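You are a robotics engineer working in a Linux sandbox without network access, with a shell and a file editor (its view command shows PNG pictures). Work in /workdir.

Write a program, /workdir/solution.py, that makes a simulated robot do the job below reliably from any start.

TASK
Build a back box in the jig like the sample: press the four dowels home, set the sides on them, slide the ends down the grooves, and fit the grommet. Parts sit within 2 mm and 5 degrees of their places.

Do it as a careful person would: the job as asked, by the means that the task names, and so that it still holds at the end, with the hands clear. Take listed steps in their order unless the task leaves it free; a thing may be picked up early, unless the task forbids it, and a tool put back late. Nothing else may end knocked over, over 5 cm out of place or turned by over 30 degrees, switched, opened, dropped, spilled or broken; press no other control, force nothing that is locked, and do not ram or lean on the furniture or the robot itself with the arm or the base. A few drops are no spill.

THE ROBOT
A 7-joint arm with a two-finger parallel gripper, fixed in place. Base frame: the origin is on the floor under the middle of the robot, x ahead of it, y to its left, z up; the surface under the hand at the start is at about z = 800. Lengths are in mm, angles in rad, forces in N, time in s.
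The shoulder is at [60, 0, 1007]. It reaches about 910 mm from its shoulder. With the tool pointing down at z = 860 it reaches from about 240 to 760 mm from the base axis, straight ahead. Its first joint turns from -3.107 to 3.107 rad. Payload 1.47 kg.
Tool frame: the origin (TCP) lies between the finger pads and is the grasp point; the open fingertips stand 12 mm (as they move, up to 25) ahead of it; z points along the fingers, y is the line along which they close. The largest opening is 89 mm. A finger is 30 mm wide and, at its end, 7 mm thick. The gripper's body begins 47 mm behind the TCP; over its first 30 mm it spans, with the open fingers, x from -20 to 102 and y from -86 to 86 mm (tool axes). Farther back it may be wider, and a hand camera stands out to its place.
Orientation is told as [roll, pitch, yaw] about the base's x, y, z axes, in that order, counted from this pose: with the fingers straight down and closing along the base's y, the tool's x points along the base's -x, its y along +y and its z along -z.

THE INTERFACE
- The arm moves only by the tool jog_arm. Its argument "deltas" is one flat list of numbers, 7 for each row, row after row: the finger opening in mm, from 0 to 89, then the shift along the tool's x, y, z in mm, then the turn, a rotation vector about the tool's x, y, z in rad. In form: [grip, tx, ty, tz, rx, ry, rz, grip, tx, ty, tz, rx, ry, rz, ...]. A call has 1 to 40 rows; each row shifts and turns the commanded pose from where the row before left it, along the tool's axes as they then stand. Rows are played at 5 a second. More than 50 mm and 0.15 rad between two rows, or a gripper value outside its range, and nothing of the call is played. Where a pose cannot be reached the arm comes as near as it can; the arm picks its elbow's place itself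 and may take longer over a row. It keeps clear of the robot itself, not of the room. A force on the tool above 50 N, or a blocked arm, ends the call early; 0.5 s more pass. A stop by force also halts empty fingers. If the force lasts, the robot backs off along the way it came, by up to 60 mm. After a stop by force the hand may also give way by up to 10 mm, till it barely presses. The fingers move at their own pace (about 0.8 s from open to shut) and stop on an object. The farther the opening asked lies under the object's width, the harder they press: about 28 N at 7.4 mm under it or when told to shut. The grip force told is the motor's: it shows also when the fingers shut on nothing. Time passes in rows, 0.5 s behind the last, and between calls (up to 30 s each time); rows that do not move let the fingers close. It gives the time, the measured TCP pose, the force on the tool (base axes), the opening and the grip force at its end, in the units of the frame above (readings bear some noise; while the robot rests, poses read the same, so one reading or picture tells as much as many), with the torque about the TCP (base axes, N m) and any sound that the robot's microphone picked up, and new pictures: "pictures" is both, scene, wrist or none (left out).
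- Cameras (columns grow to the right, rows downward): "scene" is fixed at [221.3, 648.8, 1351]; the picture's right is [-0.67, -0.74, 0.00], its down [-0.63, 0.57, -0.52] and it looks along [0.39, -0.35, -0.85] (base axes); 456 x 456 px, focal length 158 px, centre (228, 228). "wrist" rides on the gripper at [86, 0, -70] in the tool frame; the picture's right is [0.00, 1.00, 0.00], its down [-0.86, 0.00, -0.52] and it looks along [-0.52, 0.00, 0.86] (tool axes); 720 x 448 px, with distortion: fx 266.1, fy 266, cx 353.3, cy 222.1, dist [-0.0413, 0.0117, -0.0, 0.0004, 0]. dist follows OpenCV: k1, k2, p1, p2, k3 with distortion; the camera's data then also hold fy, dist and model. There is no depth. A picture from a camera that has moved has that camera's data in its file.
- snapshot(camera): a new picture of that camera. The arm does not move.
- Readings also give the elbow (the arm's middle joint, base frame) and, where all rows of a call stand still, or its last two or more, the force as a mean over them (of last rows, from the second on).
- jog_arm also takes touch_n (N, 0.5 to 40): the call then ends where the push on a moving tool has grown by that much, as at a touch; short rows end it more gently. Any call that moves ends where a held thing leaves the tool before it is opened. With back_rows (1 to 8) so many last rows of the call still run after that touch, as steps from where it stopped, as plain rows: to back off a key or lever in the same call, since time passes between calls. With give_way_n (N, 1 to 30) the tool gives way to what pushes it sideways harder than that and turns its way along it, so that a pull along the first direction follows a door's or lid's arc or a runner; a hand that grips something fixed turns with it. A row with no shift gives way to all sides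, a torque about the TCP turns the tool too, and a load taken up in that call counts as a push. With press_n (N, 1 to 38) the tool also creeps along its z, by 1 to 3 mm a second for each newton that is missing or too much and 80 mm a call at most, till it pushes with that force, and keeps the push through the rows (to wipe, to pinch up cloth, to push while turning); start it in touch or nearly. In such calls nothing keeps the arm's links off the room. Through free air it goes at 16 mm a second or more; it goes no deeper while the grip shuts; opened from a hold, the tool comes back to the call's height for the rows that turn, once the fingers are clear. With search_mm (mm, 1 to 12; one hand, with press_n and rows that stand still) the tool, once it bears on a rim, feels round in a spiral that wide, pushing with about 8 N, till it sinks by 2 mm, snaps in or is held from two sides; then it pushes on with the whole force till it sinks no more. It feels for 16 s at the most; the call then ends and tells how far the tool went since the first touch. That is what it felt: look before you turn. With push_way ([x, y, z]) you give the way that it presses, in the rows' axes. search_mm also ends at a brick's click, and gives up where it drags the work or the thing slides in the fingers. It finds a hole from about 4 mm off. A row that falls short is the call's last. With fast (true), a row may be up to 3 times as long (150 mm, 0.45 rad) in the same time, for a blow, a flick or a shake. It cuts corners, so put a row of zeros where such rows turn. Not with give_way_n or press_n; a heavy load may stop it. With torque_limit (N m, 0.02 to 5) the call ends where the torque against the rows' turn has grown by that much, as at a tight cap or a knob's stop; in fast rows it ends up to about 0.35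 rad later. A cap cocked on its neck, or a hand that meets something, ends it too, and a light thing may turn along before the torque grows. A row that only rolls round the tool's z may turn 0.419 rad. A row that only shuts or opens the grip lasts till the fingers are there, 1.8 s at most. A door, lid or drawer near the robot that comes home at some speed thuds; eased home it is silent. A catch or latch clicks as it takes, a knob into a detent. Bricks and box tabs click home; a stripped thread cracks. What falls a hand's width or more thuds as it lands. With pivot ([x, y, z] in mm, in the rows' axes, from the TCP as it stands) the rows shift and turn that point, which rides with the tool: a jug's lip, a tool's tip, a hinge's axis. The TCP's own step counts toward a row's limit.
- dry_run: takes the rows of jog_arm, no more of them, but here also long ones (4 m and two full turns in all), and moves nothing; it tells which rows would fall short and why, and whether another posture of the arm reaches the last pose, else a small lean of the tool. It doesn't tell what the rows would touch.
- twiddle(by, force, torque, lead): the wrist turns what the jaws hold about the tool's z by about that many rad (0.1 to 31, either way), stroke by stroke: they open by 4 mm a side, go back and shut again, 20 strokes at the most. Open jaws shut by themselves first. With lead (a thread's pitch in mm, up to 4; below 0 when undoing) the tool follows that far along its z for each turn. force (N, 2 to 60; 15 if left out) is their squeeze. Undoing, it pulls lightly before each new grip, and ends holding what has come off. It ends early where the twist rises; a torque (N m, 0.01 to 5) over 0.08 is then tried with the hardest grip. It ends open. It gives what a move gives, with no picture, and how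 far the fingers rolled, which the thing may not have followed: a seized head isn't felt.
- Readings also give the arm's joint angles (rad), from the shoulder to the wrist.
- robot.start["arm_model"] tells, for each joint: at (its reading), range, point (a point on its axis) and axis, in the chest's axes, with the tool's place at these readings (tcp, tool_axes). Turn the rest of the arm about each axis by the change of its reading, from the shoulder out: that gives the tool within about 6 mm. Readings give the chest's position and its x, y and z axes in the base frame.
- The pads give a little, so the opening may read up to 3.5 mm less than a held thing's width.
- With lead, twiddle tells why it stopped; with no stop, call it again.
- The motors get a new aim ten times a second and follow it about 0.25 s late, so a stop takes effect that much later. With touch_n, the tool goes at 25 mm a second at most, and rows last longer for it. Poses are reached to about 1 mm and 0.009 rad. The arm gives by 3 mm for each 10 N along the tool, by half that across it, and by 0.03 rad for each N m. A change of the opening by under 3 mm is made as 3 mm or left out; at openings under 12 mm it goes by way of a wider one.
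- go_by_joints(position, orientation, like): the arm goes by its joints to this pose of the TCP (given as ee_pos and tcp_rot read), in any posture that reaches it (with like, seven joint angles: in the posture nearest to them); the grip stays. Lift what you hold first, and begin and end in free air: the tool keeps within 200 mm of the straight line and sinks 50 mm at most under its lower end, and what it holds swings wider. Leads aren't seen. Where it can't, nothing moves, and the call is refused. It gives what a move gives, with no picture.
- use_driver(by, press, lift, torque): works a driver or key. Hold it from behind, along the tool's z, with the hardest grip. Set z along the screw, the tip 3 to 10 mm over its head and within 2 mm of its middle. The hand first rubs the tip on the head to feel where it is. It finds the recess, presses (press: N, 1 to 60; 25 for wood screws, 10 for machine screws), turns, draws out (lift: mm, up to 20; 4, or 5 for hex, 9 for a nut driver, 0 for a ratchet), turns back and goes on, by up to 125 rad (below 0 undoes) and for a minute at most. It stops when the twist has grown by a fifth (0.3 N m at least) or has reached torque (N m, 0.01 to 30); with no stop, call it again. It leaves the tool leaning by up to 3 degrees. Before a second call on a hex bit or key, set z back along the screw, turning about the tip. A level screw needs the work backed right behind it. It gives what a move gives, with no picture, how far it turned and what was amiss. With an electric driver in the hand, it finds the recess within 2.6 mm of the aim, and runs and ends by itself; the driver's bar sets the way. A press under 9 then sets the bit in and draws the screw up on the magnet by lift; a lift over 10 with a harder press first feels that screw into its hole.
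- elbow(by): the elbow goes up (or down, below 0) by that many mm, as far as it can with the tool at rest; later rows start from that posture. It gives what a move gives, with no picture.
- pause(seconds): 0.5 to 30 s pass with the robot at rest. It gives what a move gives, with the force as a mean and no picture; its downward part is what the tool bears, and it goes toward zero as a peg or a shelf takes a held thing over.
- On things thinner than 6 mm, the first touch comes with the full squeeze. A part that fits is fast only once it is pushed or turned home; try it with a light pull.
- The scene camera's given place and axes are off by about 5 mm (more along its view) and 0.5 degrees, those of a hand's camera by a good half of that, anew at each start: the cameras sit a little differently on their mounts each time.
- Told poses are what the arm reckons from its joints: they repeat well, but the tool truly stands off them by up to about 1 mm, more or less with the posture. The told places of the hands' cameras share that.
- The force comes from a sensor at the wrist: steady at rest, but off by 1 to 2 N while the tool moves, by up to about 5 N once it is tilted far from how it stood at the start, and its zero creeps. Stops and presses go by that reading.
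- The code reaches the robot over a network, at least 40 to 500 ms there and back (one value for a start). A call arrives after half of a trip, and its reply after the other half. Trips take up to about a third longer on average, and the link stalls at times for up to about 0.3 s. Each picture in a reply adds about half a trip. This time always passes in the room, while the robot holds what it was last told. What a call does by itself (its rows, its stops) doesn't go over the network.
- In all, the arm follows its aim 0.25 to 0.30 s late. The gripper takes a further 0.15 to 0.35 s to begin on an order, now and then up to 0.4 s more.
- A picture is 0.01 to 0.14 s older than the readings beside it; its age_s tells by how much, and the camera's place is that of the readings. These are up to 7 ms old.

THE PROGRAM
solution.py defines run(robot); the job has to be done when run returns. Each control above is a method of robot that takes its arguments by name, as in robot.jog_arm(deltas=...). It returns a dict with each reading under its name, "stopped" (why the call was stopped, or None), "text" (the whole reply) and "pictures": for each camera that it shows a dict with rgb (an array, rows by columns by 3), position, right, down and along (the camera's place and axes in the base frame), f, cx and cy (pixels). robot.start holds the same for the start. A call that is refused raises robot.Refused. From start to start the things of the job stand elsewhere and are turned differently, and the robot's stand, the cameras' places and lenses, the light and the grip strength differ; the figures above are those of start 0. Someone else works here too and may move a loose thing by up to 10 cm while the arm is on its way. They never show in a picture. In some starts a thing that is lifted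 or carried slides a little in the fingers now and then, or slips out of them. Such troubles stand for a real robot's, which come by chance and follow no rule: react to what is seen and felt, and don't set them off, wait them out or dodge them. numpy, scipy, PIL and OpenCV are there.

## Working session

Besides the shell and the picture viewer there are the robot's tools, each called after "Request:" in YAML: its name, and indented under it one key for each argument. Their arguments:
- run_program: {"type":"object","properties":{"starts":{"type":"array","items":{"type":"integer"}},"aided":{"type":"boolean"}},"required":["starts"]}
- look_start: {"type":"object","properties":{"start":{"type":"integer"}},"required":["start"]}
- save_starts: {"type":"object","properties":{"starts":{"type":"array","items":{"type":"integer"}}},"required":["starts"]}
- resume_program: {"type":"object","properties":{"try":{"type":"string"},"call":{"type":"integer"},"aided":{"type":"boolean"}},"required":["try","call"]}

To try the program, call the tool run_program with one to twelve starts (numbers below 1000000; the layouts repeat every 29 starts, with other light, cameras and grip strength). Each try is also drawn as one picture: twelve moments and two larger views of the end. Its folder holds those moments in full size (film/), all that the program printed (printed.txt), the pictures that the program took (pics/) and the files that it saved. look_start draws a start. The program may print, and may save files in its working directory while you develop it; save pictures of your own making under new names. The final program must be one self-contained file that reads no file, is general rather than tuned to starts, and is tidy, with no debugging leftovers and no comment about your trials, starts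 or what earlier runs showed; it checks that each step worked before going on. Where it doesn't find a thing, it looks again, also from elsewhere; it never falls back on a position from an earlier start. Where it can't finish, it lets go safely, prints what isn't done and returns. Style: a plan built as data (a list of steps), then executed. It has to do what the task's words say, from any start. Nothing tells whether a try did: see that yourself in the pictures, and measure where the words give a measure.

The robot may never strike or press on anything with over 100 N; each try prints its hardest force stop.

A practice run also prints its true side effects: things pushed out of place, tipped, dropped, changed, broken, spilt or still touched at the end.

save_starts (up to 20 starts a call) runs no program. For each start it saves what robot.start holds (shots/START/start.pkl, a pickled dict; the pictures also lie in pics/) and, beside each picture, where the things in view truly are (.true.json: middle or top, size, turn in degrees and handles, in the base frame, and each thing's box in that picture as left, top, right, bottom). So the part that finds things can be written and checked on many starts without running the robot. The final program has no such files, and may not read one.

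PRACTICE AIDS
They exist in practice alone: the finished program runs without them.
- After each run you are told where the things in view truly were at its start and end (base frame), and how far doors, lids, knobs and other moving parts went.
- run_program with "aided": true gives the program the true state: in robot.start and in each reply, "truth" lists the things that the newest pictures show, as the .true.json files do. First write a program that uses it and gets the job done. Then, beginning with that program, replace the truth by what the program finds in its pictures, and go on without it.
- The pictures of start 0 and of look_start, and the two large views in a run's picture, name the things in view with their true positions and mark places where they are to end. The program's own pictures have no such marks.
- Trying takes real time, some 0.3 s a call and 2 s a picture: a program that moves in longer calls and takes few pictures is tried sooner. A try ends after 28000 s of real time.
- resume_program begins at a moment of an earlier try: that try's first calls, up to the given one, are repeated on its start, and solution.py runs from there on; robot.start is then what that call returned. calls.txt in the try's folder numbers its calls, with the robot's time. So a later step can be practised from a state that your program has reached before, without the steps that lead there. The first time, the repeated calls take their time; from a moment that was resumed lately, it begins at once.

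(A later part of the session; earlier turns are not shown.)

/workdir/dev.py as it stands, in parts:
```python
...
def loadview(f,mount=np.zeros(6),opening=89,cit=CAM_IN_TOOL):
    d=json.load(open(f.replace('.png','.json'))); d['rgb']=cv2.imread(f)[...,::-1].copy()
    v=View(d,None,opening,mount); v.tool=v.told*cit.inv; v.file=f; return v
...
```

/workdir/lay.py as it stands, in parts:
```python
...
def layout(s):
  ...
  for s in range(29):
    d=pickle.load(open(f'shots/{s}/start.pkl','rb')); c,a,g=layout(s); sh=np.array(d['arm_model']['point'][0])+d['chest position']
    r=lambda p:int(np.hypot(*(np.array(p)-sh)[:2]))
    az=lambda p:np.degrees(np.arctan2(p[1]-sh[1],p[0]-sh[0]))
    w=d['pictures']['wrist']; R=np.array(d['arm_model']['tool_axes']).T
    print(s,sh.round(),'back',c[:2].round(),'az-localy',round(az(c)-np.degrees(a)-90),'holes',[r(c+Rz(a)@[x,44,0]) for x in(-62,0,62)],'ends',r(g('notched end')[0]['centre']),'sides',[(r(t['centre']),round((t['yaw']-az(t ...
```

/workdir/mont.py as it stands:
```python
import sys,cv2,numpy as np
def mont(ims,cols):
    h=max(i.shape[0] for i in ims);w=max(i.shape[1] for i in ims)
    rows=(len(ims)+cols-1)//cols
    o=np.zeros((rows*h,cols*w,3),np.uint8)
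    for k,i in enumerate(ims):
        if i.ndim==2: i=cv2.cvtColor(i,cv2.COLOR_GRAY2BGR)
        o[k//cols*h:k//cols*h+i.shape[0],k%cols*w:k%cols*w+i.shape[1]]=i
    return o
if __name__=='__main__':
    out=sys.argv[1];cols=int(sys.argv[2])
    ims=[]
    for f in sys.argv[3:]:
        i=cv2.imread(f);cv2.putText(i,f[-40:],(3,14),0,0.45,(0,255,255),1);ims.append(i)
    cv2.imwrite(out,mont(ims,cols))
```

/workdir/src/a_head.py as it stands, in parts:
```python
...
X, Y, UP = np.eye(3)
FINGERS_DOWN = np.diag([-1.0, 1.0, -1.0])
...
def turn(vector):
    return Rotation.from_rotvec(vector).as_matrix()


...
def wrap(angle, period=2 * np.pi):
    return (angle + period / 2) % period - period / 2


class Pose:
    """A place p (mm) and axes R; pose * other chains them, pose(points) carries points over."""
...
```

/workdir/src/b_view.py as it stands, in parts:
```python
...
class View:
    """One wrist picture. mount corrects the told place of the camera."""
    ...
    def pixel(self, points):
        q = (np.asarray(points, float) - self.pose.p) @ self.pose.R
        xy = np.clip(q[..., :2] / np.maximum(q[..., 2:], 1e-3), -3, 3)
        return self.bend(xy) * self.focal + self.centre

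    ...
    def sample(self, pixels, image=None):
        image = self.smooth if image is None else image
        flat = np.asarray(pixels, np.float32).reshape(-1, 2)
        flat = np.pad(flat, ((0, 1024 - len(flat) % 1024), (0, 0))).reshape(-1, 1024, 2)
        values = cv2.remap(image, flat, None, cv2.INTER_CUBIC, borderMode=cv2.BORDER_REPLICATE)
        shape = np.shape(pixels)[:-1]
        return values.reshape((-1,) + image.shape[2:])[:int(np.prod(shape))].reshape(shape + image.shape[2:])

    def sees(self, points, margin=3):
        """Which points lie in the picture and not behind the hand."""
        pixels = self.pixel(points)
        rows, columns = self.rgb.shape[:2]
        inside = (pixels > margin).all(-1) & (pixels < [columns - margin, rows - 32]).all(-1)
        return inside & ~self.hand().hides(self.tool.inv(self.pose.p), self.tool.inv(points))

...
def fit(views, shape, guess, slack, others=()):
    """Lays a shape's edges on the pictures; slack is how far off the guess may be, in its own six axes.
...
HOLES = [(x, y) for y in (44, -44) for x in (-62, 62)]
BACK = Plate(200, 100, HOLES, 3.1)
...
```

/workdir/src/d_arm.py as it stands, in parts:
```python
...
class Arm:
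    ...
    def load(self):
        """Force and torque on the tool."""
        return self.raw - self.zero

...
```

```bash
cd /workdir && show(){ awk -v a=$2 -v b=$3 '{ if ($1+0>0) n=$1+0 } n>=a&&n<=b' runs/$1/trace.txt | cut -c1-150 | sed -E 's/ h[-0-9.]+ / /; s/<[a-z_]*//'; }; declare -f show > sh.sh; show 010_start0 67 111; echo; show 010_start1 50 62
```

```text
67 hover [15.0 -124.5 39.8] a[0.2 -0.1 0.2] z[0.1 0.2] F[-0.2 -0.1 -0.1] T[-0.01 -0.03 -0.01] w 6.0   
68 travel [-61.8 -45.0 43.7] a[0.3 0.3 0.2] z[0.2 0.3] F[-0.1 -0.1 -0.2] T[0.01 -0.02 -0.01] w 6.0   PIC
    in hand [-0.88  1.66  0.  ] rpy [0. 0. 0.] 0.83
    back [-0.04  0.24  0.  ] rpy [ 0.    0.   -0.19] 0.85
    dowel0 [-0.07  0.11 -0.23] rpy [0. 0. 0.] 0.65
    dowel1 [ 0.36 -0.45 -0.  ] rpy [0. 0. 0.] 0.83
69 dowel [-60.9 -45.9 42.0] a[0.1 -0.0 -0.1] z[0.2 0.3] F[0.1 0.0 0.5] T[-0.01 0.03 -0.01] w 6.0   
70 dowel [-61.2 -45.8 39.9] a[0.4 -0.0 -3.0] z[0.2 0.4] F[0.5 -1.6 4.7] T[-0.04 -0.02 -0.01] w 6.0   
71 bear [-61.0 -45.7 39.8] a[1.3 -2.0 -7.1] z[0.1 0.2] F[-0.1 0.4 9.4] T[0.03 0.03 -0.01] w 6.0   
72 bear [-61.1 -45.4 39.7] a[1.9 -3.2 -9.6] z[0.1 0.3] F[0.4 -1.2 13.8] T[-0.03 0.02 -0.01] w 6.0   
    depth 0.2
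73 bear [-60.1 -46.5 39.7] a[0.4 0.0 -0.4] z[0.0 -0.2] F[-0.7 -0.1 2.4] T[0.07 0.05 0.00] w 6.0   
74 fingers [-59.8 -46.9 39.2] a[0.1 0.4 0.1] z[0.0 -0.2] F[-0.2 -0.2 0.9] T[0.00 0.00 0.00] w 16.1   
75 dowel [-62.8 -43.9 54.4] a[0.6 0.4 0.6] z[0.0 -0.2] F[0.5 -0.4 0.2] T[0.06 0.08 -0.01] w 16.1   
76 fingers [-62.7 -44.1 54.7] a[0.5 0.6 0.3] z[0.0 0.0] F[0.1 -0.3 0.2] T[0.04 -0.02 0.00] w 0.0   
77 settle [-61.6 -42.8 54.7] a[-0.1 -0.1 0.3] z[0.0 0.0] F[-0.0 0.1 -0.2] T[-0.01 0.03 0.00] w 0.0   
78 settle [-62.5 -44.1 54.6] a[0.2 0.4 0.4] z[0.0 0.0] F[0.2 0.0 -0.3] T[0.01 0.05 -0.01] w 0.0   
79 dowel [-62.6 -43.8 50.8] a[0.4 0.1 0.0] z[0.0 0.0] F[0.0 0.3 0.6] T[-0.03 0.01 0.00] w 0.0 STOP 5: F changed by as much as was asked; t  
80 bear [-62.6 -43.9 50.5] a[1.3 -0.9 -4.2] z[-0.1 0.3] F[-0.3 0.2 5.4] T[-0.06 0.02 -0.01] w 0.0   
81 bear [-62.2 -43.9 50.3] a[1.7 -1.9 -8.4] z[0.3 -0.3] F[-1.0 0.3 10.6] T[-0.06 0.02 -0.01] w 0.0   
82 bear [-62.9 -42.7 50.2] a[2.4 -4.2 -12.7] z[-0.1 -0.2] F[-0.6 -0.2 17.4] T[-0.07 0.07 -0.03] w 0.0   
83 bear [-62.5 -43.8 50.2] a[2.8 -5.5 -17.3] z[-0.3 -0.2] F[-0.8 0.2 22.5] T[-0.12 0.01 -0.05] w 0.0   
84 bear [-62.7 -44.0 50.1] a[3.4 -6.6 -21.7] z[0.2 0.1] F[-0.7 0.8 27.3] T[-0.08 0.01 0.00] w 0.0   
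85 bear [-62.8 -43.4 50.0] a[4.1 -8.0 -25.9] z[-0.1 -0.1] F[-1.3 -0.3 34.7] T[-0.14 -0.04 -0.01] w 0.0   
86 bear [-62.7 -43.6 50.0] a[4.4 -9.7 -30.5] z[0.1 -0.4] F[-0.6 -0.4 40.2] T[-0.15 -0.01 -0.01] w 0.0   
    top [-62.44 -44.19  25.  ]
87 bear [-62.4 -44.4 50.8] a[1.0 0.2 -1.5] z[-0.3 -0.1] F[0.3 0.2 2.6] T[-0.01 0.04 -0.02] w 0.0   
88 dowel [-62.5 -44.5 58.2] a[0.3 0.9 -0.2] z[0.2 -0.1] F[-0.1 0.1 0.2] T[-0.01 0.01 -0.01] w 0.0   
89 travel [44.7 -125.8 53.7] a[0.3 0.8 -0.7] z[0.2 0.1] F[0.2 0.2 -0.3] T[0.02 0.05 0.00] w 16.1   PIC
    part [  44.69 -124.88    1.  ] rpy [0. 0. 0.] 0.87
90 pick [43.7 -126.2 28.1] a[1.0 1.3 -0.1] z[0.2 0.1] F[-0.2 0.1 0.5] T[-0.06 -0.04 0.01] w 16.1   
91 settle [45.6 -124.9 28.2] a[-0.1 1.3 -0.2] z[0.2 0.1] F[-0.2 -0.0 0.4] T[-0.03 -0.04 0.00] w 16.1   
92 settle [45.0 -124.6 28.4] a[-0.5 0.9 -0.4] z[0.2 0.1] F[-0.1 -0.0 0.5] T[-0.04 -0.02 -0.01] w 16.1   
93 settle [43.6 -124.7 28.3] a[0.5 0.7 -0.3] z[0.2 0.1] F[-0.1 0.0 0.6] T[-0.02 -0.02 0.00] w 16.1   
94 fingers [44.1 -124.7 28.2] a[0.0 0.6 -0.2] z[0.3 0.1] F[0.7 0.0 0.5] T[-0.04 -0.06 -0.01] w 6.0   
95 hover [43.9 -124.9 40.8] a[0.2 0.8 -0.8] z[0.2 0.1] F[-0.2 -0.2 0.4] T[-0.02 -0.03 0.00] w 6.0   
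96 travel [60.1 -44.6 45.0] a[0.9 0.8 -0.7] z[0.2 0.1] F[-0.1 -0.1 0.3] T[-0.03 -0.04 0.00] w 6.0   PIC
    in hand [-0.87  0.31  0.  ] rpy [0. 0. 0.] 0.77
    back [ 0.36 -0.46  0.  ] rpy [ 0.   0.  -0.1] 0.9
    dowel0 [-0.15 -0.11 -0.  ] rpy [0. 0. 0.] 0.83
    dowel1 [ 0.04 -0.03 -1.84] rpy [0. 0. 0.] 0.65
    dowel2 [ 0.49  0.12 -0.8 ] rpy [0. 0. 0.] 0.48
97 dowel [61.4 -45.5 42.9] a[0.7 0.8 -0.6] z[0.2 0.1] F[0.1 -0.2 0.1] T[0.01 0.02 -0.01] w 6.0   
98 settle [62.3 -44.6 43.0] a[0.4 0.7 -0.7] z[0.2 0.1] F[0.1 -0.3 0.1] T[0.06 0.01 0.00] w 6.0   
99 dowel [62.3 -44.2 38.9] a[0.4 0.2 -1.6] z[0.2 0.1] F[-0.3 -0.1 2.8] T[0.03 -0.02 0.01] w 6.0   
100 bear [62.3 -44.6 38.3] a[0.1 -1.1 -4.7] z[0.2 0.5] F[-0.2 0.1 5.8] T[0.08 -0.01 0.00] w 6.0   
101 bear [62.1 -44.5 37.4] a[0.0 -2.4 -7.4] z[0.3 0.1] F[0.0 1.2 9.3] T[0.02 0.02 0.00] w 6.0   
102 bear [62.0 -44.5 37.0] a[0.1 -3.2 -9.4] z[0.4 -0.1] F[0.2 1.4 12.0] T[0.07 0.01 -0.01] w 6.0   
    depth 3.3
103 bear [62.3 -44.7 37.6] a[-0.3 0.2 -1.5] z[0.0 0.3] F[0.3 0.5 2.7] T[0.04 0.03 0.00] w 6.0   
104 fingers [62.5 -45.5 36.6] a[-0.4 1.0 -0.5] z[-0.0 0.3] F[0.0 0.1 0.8] T[-0.01 0.02 -0.01] w 16.1   
105 dowel [62.3 -45.6 55.9] a[0.0 1.0 -0.9] z[-0.0 0.3] F[0.1 0.1 -0.3] T[-0.03 0.04 -0.01] w 16.1   
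106 fingers [62.3 -45.6 55.7] a[0.0 1.0 -0.7] z[-0.0 0.3] F[-0.0 0.1 -0.2] T[-0.04 0.02 -0.01] w 0.0   
107 settle [62.2 -44.7 55.6] a[0.1 1.1 -0.6] z[-0.0 0.3] F[0.1 0.0 0.1] T[0.03 0.03 0.00] w 0.0   
108 dowel [62.5 -44.7 43.0] a[-0.2 1.0 0.0] z[-0.0 0.3] F[-0.1 -0.2 0.2] T[0.04 -0.02 0.01] w 0.0   
109 bear [62.2 -45.8 38.5] a[-0.1 0.7 0.1] z[-0.1 -0.7] F[-0.1 -0.1 0.3] T[0.03 -0.01 0.00] w 0.0   
    top [ 61.86 -45.53  13.5 ]
110 bear [61.9 -44.7 39.4] a[0.3 1.0 -0.6] z[0.1 0.4] F[-0.1 -0.0 0.3] T[-0.03 -0.03 0.00] w 0.0   
111 dowel [61.9 -45.8 58.7] a[0.4 1.2 -0.7] z[0.1 0.3] F[0.1 -0.2 -0.0] T[0.04 0.02 0.00] w 0.0   

50 fingers [61.6 44.8 55.1] a[0.1 -0.9 -0.1] z[-0.1 -0.1] F[0.0 0.0 0.3] T[-0.01 0.00 -0.01] w 0.0   
51 settle [62.0 43.8 55.0] a[-0.0 -0.8 0.0] z[-0.1 -0.1] F[-0.0 0.1 0.1] T[-0.01 -0.02 0.01] w 0.0   
52 dowel [61.8 43.9 50.0] a[0.2 -0.9 0.0] z[-0.1 -0.1] F[0.1 -0.1 1.0] T[0.01 0.01 0.01] w 0.0 STOP 6: F changed by as much as was asked; t 
53 bear [61.3 43.4 49.5] a[0.7 -1.9 -4.5] z[0.1 -0.2] F[-0.0 -0.0 5.6] T[0.01 0.02 0.00] w 0.0   
54 bear [61.4 43.2 47.8] a[1.1 -2.8 -7.8] z[0.1 0.1] F[0.3 -1.0 10.1] T[-0.01 0.02 0.01] w 0.0   
55 bear [63.2 43.3 47.2] a[0.0 -4.0 -12.5] z[-0.0 -0.3] F[0.8 -1.1 15.1] T[-0.03 0.01 0.01] w 0.0   
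56 bear [62.0 44.0 46.3] a[0.4 -6.0 -16.9] z[0.0 0.2] F[0.7 -0.4 20.6] T[-0.02 0.01 0.00] w 0.0   
57 bear [62.2 44.1 46.2] a[0.5 -7.9 -22.0] z[-0.2 0.1] F[-0.1 -0.2 26.2] T[0.00 0.01 0.00] w 0.0   
58 bear [61.9 44.5 46.0] a[0.5 -10.1 -26.8] z[0.1 -0.4] F[1.1 -0.1 31.9] T[-0.03 -0.02 0.00] w 0.0   
59 bear [61.8 44.3 45.8] a[1.2 -12.1 -31.7] z[0.2 -0.0] F[0.3 2.5 36.1] T[0.02 0.00 0.00] w 0.0   
60 bear [62.4 44.4 45.3] a[0.8 -13.1 -34.7] z[-0.2 0.3] F[-0.2 0.8 41.2] T[0.02 0.05 0.00] w 0.0   
    top [62.59 44.64 20.3 ]
61 bear [60.8 43.1 46.8] a[0.8 -1.4 -1.5] z[-0.1 -0.1] F[0.1 -0.2 2.9] T[0.04 0.00 0.00] w 0.0   
62 dowel [60.9 44.2 57.9] a[0.8 -0.3 0.1] z[-0.1 -0.2] F[-0.0 -0.1 -0.1] T[0.03 -0.00 -0.01] w 0.0   
```

```bash
cd /workdir && . ./sh.sh; show 010_start10 77 92; echo; show 010_start18 50 63; echo; show 010_start18 119 128
```

```text
77 fingers [-60.4 -45.4 37.1] a[0.5 -0.7 0.2] z[-0.2 -0.1] F[-0.4 0.1 1.1] T[-0.02 -0.02 0.00] w 16.0   
78 dowel [-61.8 -43.7 55.7] a[0.2 -0.4 -0.7] z[-0.2 0.0] F[0.1 -0.0 0.3] T[0.00 0.00 0.00] w 16.0   
79 fingers [-61.8 -43.6 54.6] a[0.2 -0.6 0.4] z[0.2 0.2] F[-0.0 0.1 0.2] T[-0.03 -0.04 0.00] w 0.0   
80 dowel [-62.2 -43.1 50.6] a[0.6 -1.0 0.0] z[0.2 0.2] F[0.0 -0.3 0.8] T[0.05 0.02 0.00] w 0.0 STOP 6: F changed by as much as was asked; t 
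81 bear [-61.2 -44.5 49.7] a[0.7 -2.1 -3.6] z[-0.0 -0.2] F[0.2 0.1 5.3] T[-0.02 0.01 0.01] w 0.0   
82 bear [-60.5 -45.4 47.9] a[0.2 -2.3 -6.3] z[-0.0 -0.1] F[0.7 -1.3 9.9] T[-0.04 -0.02 0.00] w 0.0   
83 bear [-59.5 -44.0 47.2] a[-1.1 -4.4 -10.5] z[-0.0 -0.6] F[2.8 -1.6 15.5] T[-0.03 -0.07 0.01] w 0.0   
84 bear [-59.9 -44.3 46.9] a[-0.7 -6.2 -15.3] z[0.3 0.1] F[2.6 -0.1 20.6] T[0.01 -0.07 0.02] w 0.0   
85 bear [-59.8 -43.7 46.5] a[-0.5 -8.0 -19.6] z[0.6 0.0] F[3.5 -1.2 27.6] T[-0.04 -0.05 0.00] w 0.0   
86 bear [-59.7 -43.6 46.4] a[0.1 -10.3 -24.6] z[-0.1 0.0] F[3.0 0.0 33.8] T[0.01 -0.06 0.01] w 0.0   
87 bear [-60.2 -43.5 46.2] a[0.9 -12.3 -29.1] z[0.5 -0.1] F[2.7 0.1 40.0] T[-0.01 -0.10 -0.01] w 0.0   
    top [-60.32 -43.34  21.2 ]
88 bear [-63.0 -45.3 48.4] a[0.4 -1.6 -1.8] z[-0.3 -0.0] F[0.4 -0.2 3.6] T[0.00 0.03 0.00] w 0.0   
89 dowel [-61.8 -43.0 57.4] a[0.2 -1.2 0.6] z[0.1 0.1] F[-0.0 -0.1 -0.1] T[0.02 0.01 0.00] w 0.0   
90 travel [45.2 -124.3 52.6] a[-0.2 -0.7 0.4] z[0.1 0.1] F[0.2 -0.0 -0.1] T[0.03 0.03 0.01] w 16.0  thud, thud PIC
    part [  44.78 -124.69    1.  ] rpy [0. 0. 0.] 0.87
91 pick [44.7 -123.7 27.5] a[0.0 -0.9 0.5] z[0.1 0.1] F[-0.2 -0.0 0.1] T[0.01 -0.00 -0.01] w 16.0   
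92 settle [45.2 -124.9 28.0] a[-0.4 -0.8 0.0] z[0.1 0.1] F[-0.2 -0.1 0.2] T[-0.01 0.00 -0.01] w 16.0   

50 dowel [62.1 44.3 38.6] a[-1.9 -1.0 -1.9] z[0.2 0.2] F[0.2 -0.3 2.8] T[-0.02 0.02 0.00] w 6.0   
51 bear [62.4 43.7 37.0] a[-1.5 -2.3 -4.7] z[-0.1 0.2] F[-0.3 1.0 6.4] T[0.08 0.00 0.00] w 6.0   
52 bear [62.2 43.8 36.5] a[-1.4 -3.1 -8.2] z[0.3 0.1] F[-0.6 0.1 10.4] T[0.04 0.02 0.00] w 6.0   
53 bear [62.4 44.0 36.2] a[-1.5 -3.9 -10.2] z[0.4 0.1] F[-0.7 -1.3 13.0] T[-0.02 0.01 0.01] w 6.0   
    depth 3.5
54 bear [62.9 43.5 37.5] a[-1.8 -1.0 -1.4] z[-0.4 0.1] F[-0.5 1.2 2.4] T[0.10 0.04 0.00] w 6.0   
55 fingers [63.5 42.6 36.3] a[-2.3 -0.0 -0.2] z[-0.3 -0.1] F[-0.2 0.7 0.8] T[-0.00 0.03 0.00] w 16.0   
56 dowel [64.1 43.7 55.2] a[-1.6 0.1 -0.2] z[0.2 0.1] F[0.0 -0.7 -0.2] T[0.05 0.01 0.00] w 16.0   
57 fingers [64.1 43.7 55.1] a[-1.6 0.1 -0.1] z[0.2 0.1] F[-0.1 -0.5 -0.1] T[0.01 -0.03 0.00] w 0.0   
58 settle [62.7 44.2 55.1] a[-2.0 -0.3 -0.1] z[0.2 -0.0] F[0.0 0.2 0.3] T[-0.01 0.03 0.00] w 0.0   
59 dowel [62.8 43.8 42.7] a[-2.0 0.1 0.3] z[0.2 -0.0] F[-0.0 -0.3 0.4] T[0.07 0.02 0.01] w 0.0   
60 bear [61.9 42.4 37.8] a[-1.6 -0.0 -0.0] z[-0.3 -0.2] F[0.1 0.4 0.3] T[-0.04 0.05 0.00] w 0.0   
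    top [61.28 42.48 12.8 ]
61 bear [62.7 44.2 37.9] a[-1.8 -0.2 0.2] z[-0.3 -0.2] F[-0.0 0.4 0.2] T[-0.07 0.03 0.01] w 0.0   
62 dowel [64.5 44.1 57.6] a[-2.1 -0.3 0.4] z[0.2 -0.0] F[0.3 -0.1 0.2] T[0.04 0.08 0.00] w 0.0   
63 travel [16.2 -125.3 52.9] a[-1.2 0.3 0.1] z[0.2 -0.0] F[-0.1 0.3 -0.1] T[0.02 -0.01 0.01] w 16.0   PIC
    part [  14.68 -125.06    1.  ] rpy [0. 0. 0.] 0.83

119 travel [-148.0 -56.8 73.9] a[-1.3 -0.9 1.1] z[0.2 -0.1] F[-0.4 -0.2 0.1] T[0.05 -0.07 0.00] w 30.0   PIC
    side [('[-148.86  -57.34    5.  ] rpy [ 0.    0.   98.58]', 0.87), ('[-148.84  -57.39    5.  ] rpy [  0.     0.   -81.44]', 0.75)]
120 travel [-147.5 -56.3 75.2] a[-1.4 -1.0 0.8] z[0.3 -0.1] F[-0.5 0.4 0.2] T[-0.06 -0.11 0.00] w 30.0   PIC
    part [-148.99  -57.3     5.  ] rpy [ 0.    0.   98.56] 0.86
121 pick [-147.1 -56.9 30.1] a[-1.9 -0.4 0.9] z[0.3 -0.1] F[0.3 -0.2 -0.3] T[0.03 0.05 0.00] w 30.0   
122 settle [-149.4 -57.0 30.3] a[-1.6 -0.7 0.7] z[0.3 -0.1] F[0.4 -0.4 -0.1] T[0.05 0.08 0.00] w 30.0   
123 settle [-149.4 -57.0 30.4] a[-1.3 -1.0 0.6] z[0.3 -0.1] F[0.5 -0.4 -0.1] T[0.06 0.08 0.00] w 30.0   
124 settle [-148.8 -58.0 30.4] a[-1.6 -0.3 0.6] z[0.3 -0.1] F[0.5 -0.4 0.0] T[0.04 0.12 0.00] w 30.0   
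125 fingers [-148.8 -58.1 30.4] a[-1.7 -0.2 0.6] z[0.3 -0.1] F[0.6 -0.4 0.1] T[0.09 0.12 0.00] w 12.0   
126 hover [-148.9 -57.3 42.3] a[-1.5 -0.9 0.7] z[0.3 -0.1] F[-0.0 -0.6 -0.7] T[0.06 0.01 0.00] w 12.0   
127 travel [-140.9 -52.2 100.5] a[0.0 0.0 0.0] z[0.2 -0.1] F[0.5 -0.4 -0.3] T[0.03 0.10 0.00] w 0.0 STOP 4: the held thing left the tool;
128 travel [-140.6 -52.7 141.0] a[-0.3 0.5 -0.5] z[0.2 0.2] F[0.1 -0.3 -0.0] T[0.03 0.03 0.00] w 60.0   PIC
```

```bash
cd /workdir && cat >> dev.py <<'E'
def runviews(run):
    log=pickle.load(open(f'runs/{run}/log.pkl','rb')); F=sorted(glob.glob(f'runs/{run}/pics/*_wrist.png')); F=[f for f in F if not f.endswith('000_wrist.png')]
    out={}
    for f,(i,o) in zip(F,[(i,o) for i,o in enumerate(log) if o['pic']]):
        d=json.load(open(f.replace('.png','.json'))); d['rgb']=cv2.imread(f)[...,::-1].copy()
        tool=Pose(o['ee_pos'],Rotation.from_euler('xyz',o['tcp_rot']).as_matrix()@FINGERS_DOWN)
        v=View(d,tool,o['width'],log[-1]['mount']); v.file=f; v.who=o['who']; v.back=Pose(*log[-1]['ref']); out[i+1]=v
    return out
def cut(v,box,z=3,gam=.7):
    x0,y0,x1,y1=box; im=v.rgb[y0:y1,x0:x1,::-1].astype(float); im=255*np.clip(im/np.percentile(im,99.5),0,1)**gam
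    return cv2.resize(im.astype(np.uint8),None,fx=z,fy=z,interpolation=cv2.INTER_CUBIC)
E
cat > t4.py <<'E'
from dev import *
ims=[]
for r in ('010_start0','010_start10'):
    V=runviews(r)
    for k,v in V.items():
        if v.who=='travel<hover' and v.opening<6.5: ims.append(cut(v,(320,225,395,335),4))
cv2.imwrite('v/a.png',mont(ims,4))
E
python3 t4.py
```

```text
(no output)
```

View /workdir/v/a.png

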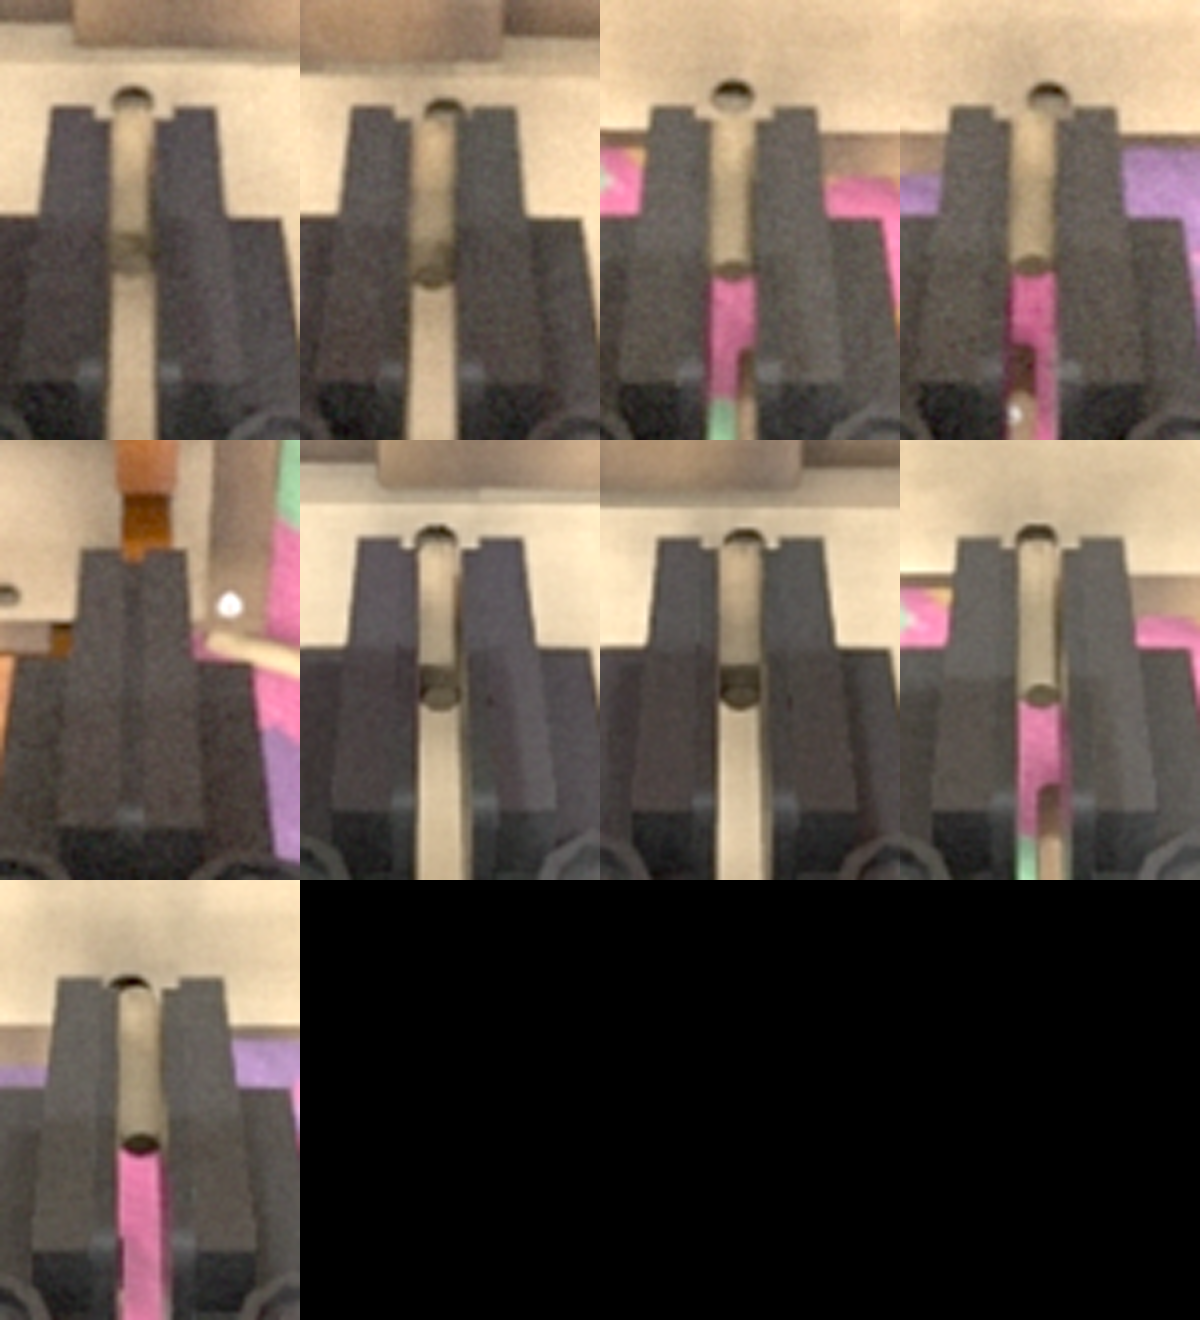

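```bash
cd /workdir && cat > t4.py <<'E'
from dev import *
V=runviews('010_start10'); print(list(V))
ks=list(V); ims=[cut(V[k],(0,0,720,448),1) for k in ks if 85<k<128][:3]+[cut(V[ks[-1]],(0,0,720,448),1)]
cv2.imwrite('v/a.png',mont(ims,2))
E
python3 t4.py
```

```text
[1, 2, 3, 4, 5, 8, 9, 10, 11, 18, 37, 44, 63, 70, 90, 97, 117, 118, 123, 129, 135, 148, 149, 154, 158, 169, 182, 189, 200, 212, 217, 249, 250]
```

View /workdir/v/a.png

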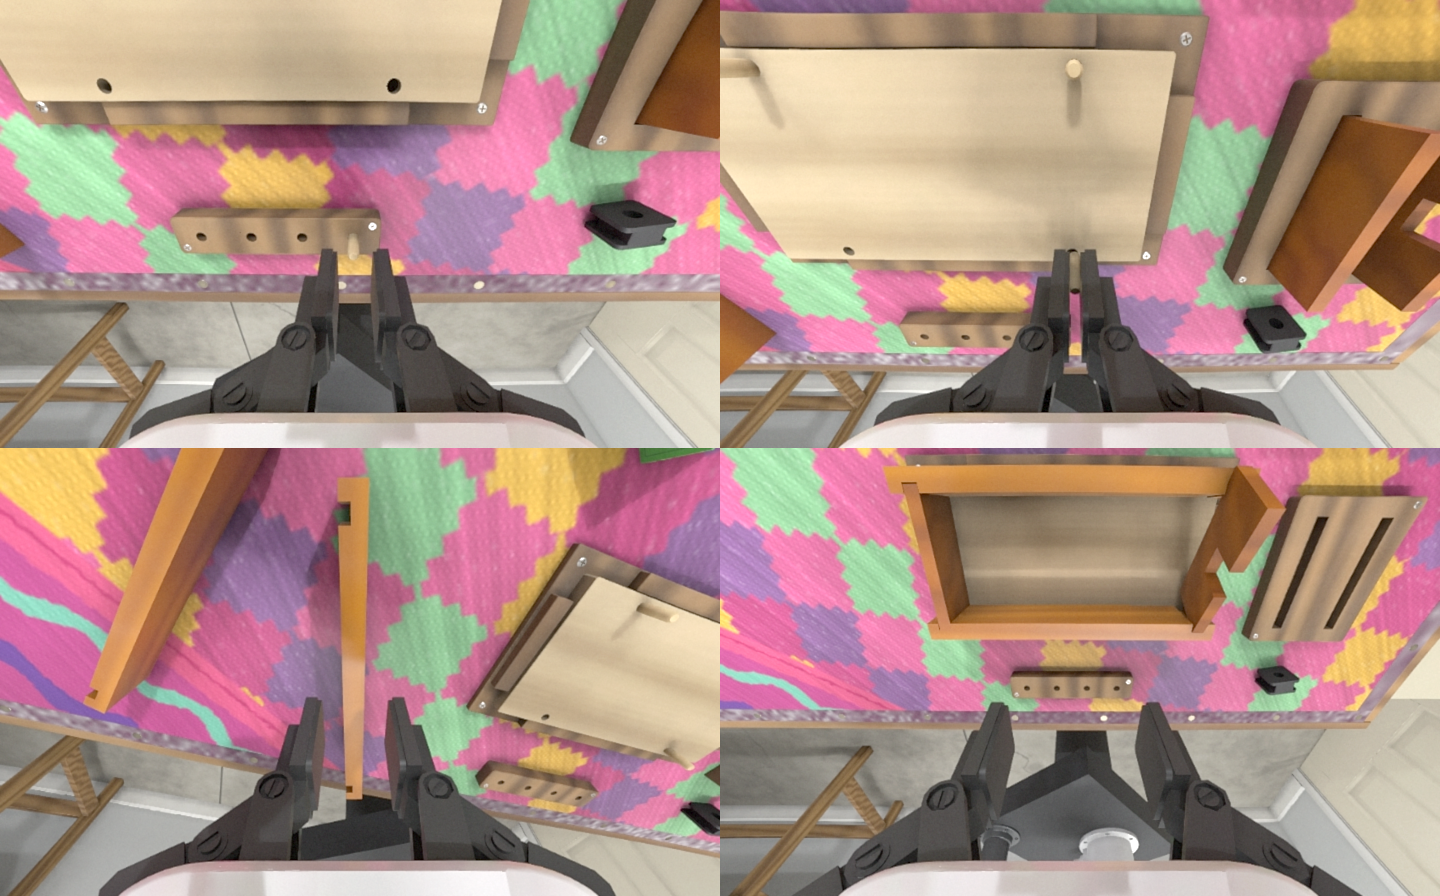

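```bash
cd /workdir && cat > src/c_find.py <<'E'

# ---------------------------------------------------------------- finding things

class Map:
    """A square grid on a level plane, for laying pictures flat."""

    def __init__(self, centre, half, pitch):
        self.centre, self.pitch, self.size = np.array(centre, float), pitch, 2 * int(half / pitch) + 1
        line = (np.arange(self.size) - self.size // 2) * pitch
        self.points = self.centre + np.stack([*np.meshgrid(line, line), np.zeros((self.size,) * 2)], -1)

    def best_places(self, layers, score, count, step, apart, span=np.pi):
        """The best poses by score(mean), where mean(length, width, x, y) averages the layers over a rectangle."""
        middle, found = (self.size // 2,) * 2, []
        for yaw in np.arange(0, span, step):
            turned = cv2.warpAffine(layers.astype(np.float32), cv2.getRotationMatrix2D(middle, np.degrees(yaw), 1),
                                    (self.size,) * 2)

            def mean(length, width, x=0, y=0):
                box = [2 * int(side / self.pitch / 2) + 1 for side in (length, width)]
                shift = [-int(round(v / self.pitch)) for v in (y, x)]
                return np.roll(cv2.blur(turned, box, borderType=cv2.BORDER_CONSTANT), shift, (0, 1))

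            scores = score(mean).astype(np.float32)
            for _ in range(count):
                _, best, _, cell = cv2.minMaxLoc(scores)
                offset = turn(yaw * UP) @ (*(np.subtract(cell, middle) * self.pitch), 0)
                found.append((best, Pose(self.centre + offset, yaw=yaw)))
                cv2.circle(scores, cell, int(apart / self.pitch), -1e9, -1)
        places = []
        for best, pose in sorted(found, key=lambda f: -f[0]):
            if all(np.linalg.norm(pose.p - other.p) > apart or abs(wrap(pose.yaw - other.yaw, span)) > 0.3
                   for _, other in places):
                places.append((best, pose))
        return places[:count]


def dark_holes(view, back):
    """How many of the back's holes show dark and empty."""
    ring = np.array([turn(a * UP) @ (5, 0, 0) for a in np.arange(8) * np.pi / 4])
    count = 0
    for x, y in HOLES:
        if view.sees(back(x, y, 0)[None])[0]:
            count += (view.sample(view.pixel(back(x, y, 0)[None])).mean()
                      < 0.75 * np.median(view.sample(view.pixel(back(ring + (x, y, 0)))).mean(-1)))
    return count


def find_back(view, around, height):
    """The plywood back: a plain, light rectangle in a darker frame, with holes in the right places."""
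    plane = Map((*around[:2], height), 520, 2.5)
    seen = view.sees(plane.points)[..., None]
    colour = view.sample(view.pixel(plane.points)).clip(0) + 4
    light = colour.mean(-1, keepdims=True)
    hue = colour[..., ::2] / light
    layers = np.dstack([np.log(light), hue, (hue ** 2).sum(-1)]) * seen
    layers = np.dstack([layers, seen])

    def score(mean):
        inner, edge, outer = mean(185, 85), mean(205, 105), mean(225, 125)
        ring = outer * 225 * 125 - edge * 205 * 105
        shown = inner[..., 4]
        inner, ring = inner / (shown[..., None] + 1e-3), ring / (np.abs(ring[..., 4:]) + 10)
        motley = np.sqrt(np.maximum(inner[..., 3] - (inner[..., 1:3] ** 2).sum(-1), 0))
        return np.where(shown > 0.75, (inner[..., 0] - ring[..., 0]) / (motley + 0.03), -1)

    for _, guess in plane.best_places(layers, score, 5, np.radians(4), 30):
        pose, share = fit([view], BACK, guess, (8, 8, 10, 0, 0, 0.06))
        if share > 0.5 and dark_holes(view, pose) >= 3:
            return pose
    return None
E
cat > t5.py <<'E'
from dev import *
import time
from lay import layout
for s in range(29):
    d=pickle.load(open(f'shots/{s}/start.pkl','rb')); tool=Pose(d['ee_pos'],Rotation.from_euler('xyz',d['tcp_rot']).as_matrix()@FINGERS_DOWN)
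    v=View(d['pictures']['wrist'],tool,89,np.zeros(6)); c,a,g=layout(s); T=Pose(c+[0,0,5],yaw=a); t=time.time()
    vis=v.sees(T(np.array([(x,y,0) for x,y in HOLES]))).sum()
    P=find_back(v,tool.p,816)
    print(s,vis,P and ((P.p-T.p).round(0),round(np.degrees(wrap(P.yaw-a,np.pi)),1)),round(time.time()-t,1),end=' | ')
for f in sorted(glob.glob('runs/01*/pics/*_wrist.png')):
    if sorted(glob.glob(os.path.dirname(f)+'/*_wrist.png')).index(f)==1:
        v=loadview(f); P=find_back(v,v.tool.p,816); print(f,P and P.p)
E
python3 t5.py
```

```text
0 4 (array([ 0.,  1., -0.]), np.float64(-0.6)) 1.6 | 1 4 (array([-0., -0.,  2.]), np.float64(0.0)) 1.2 | 2 4 (array([ 0., -4., -4.]), np.float64(0.2)) 1.4 | 3 4 (array([ 1., -1.,  5.]), np.float64(-0.4)) 1.8 | 4 4 (array([-2., -1.,  4.]), np.float64(-0.6)) 1.8 | 5 2 None 1.4 | 6 4 (array([-3.,  1.,  1.]), np.float64(0.1)) 1.3 | 7 4 None 1.4 | 8 4 (array([-0., -2.,  3.]), np.float64(0.1)) 1.3 | 9 4 (array([ 0.,  0., -1.]), np.float64(-0.2)) 1.3 | 10 4 (array([-1., -1., -2.]), np.float64(-0.2)) 1.3 | 11 4 (array([4., 1., 5.]), np.float64(-0.3)) 2.1 | 12 2 None 1.9 | 13 4 (array([-0., -0., -3.]), np.float64(0.1)) 1.7 | 14 4 (array([-0., -0., -2.]), np.float64(-0.1)) 1.7 | 15 4 (array([-3.,  1.,  7.]), np.float64(-0.5)) 1.7 | 16 4 (array([ 1., -3., -3.]), np.float64(0.3)) 1.7 | 17 3 (array([ 1., -0., -7.]), np.float64(0.1)) 1.8 | 18 4 (array([1., 1., 5.]), np.float64(0.4)) 1.6 | 19 3 (array([-1.,  0., -3.]), np.float64(0.5)) 1.8 | 20 4 (array([-5., -1.,  5.]), np.float64(-0.4)) 1.6 | 21 4 None 1.5 | 22 4 (array([-1., -3., -3.]), np.float64(-0.0)) 1.2 | 23 3 (array([-0., -0.,  3.]), np.float64(0.2)) 1.2 | 24 4 (array([-4.,  1., -4.]), np.float64(-0.0)) 1.2 | 25 4 (array([ 1.,  4., -1.]), np.float64(-0.1)) 1.4 | 26 4 (array([-1.,  0.,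  1.]), np.float64(0.2)) 1.3 | 27 4 None 1.4 | 28 3 (array([-2., -4.,  5.]), np.float64(0.2)) 1.4 | runs/010_start0/pics/001_wrist.png None
runs/010_start1/pics/001_wrist.png None
runs/010_start10/pics/001_wrist.png None
runs/010_start11/pics/001_wrist.png None
runs/010_start18/pics/001_wrist.png [526.3  369.59 821.38]
runs/010_start20/pics/001_wrist.png [409.79 443.47 821.69]
```

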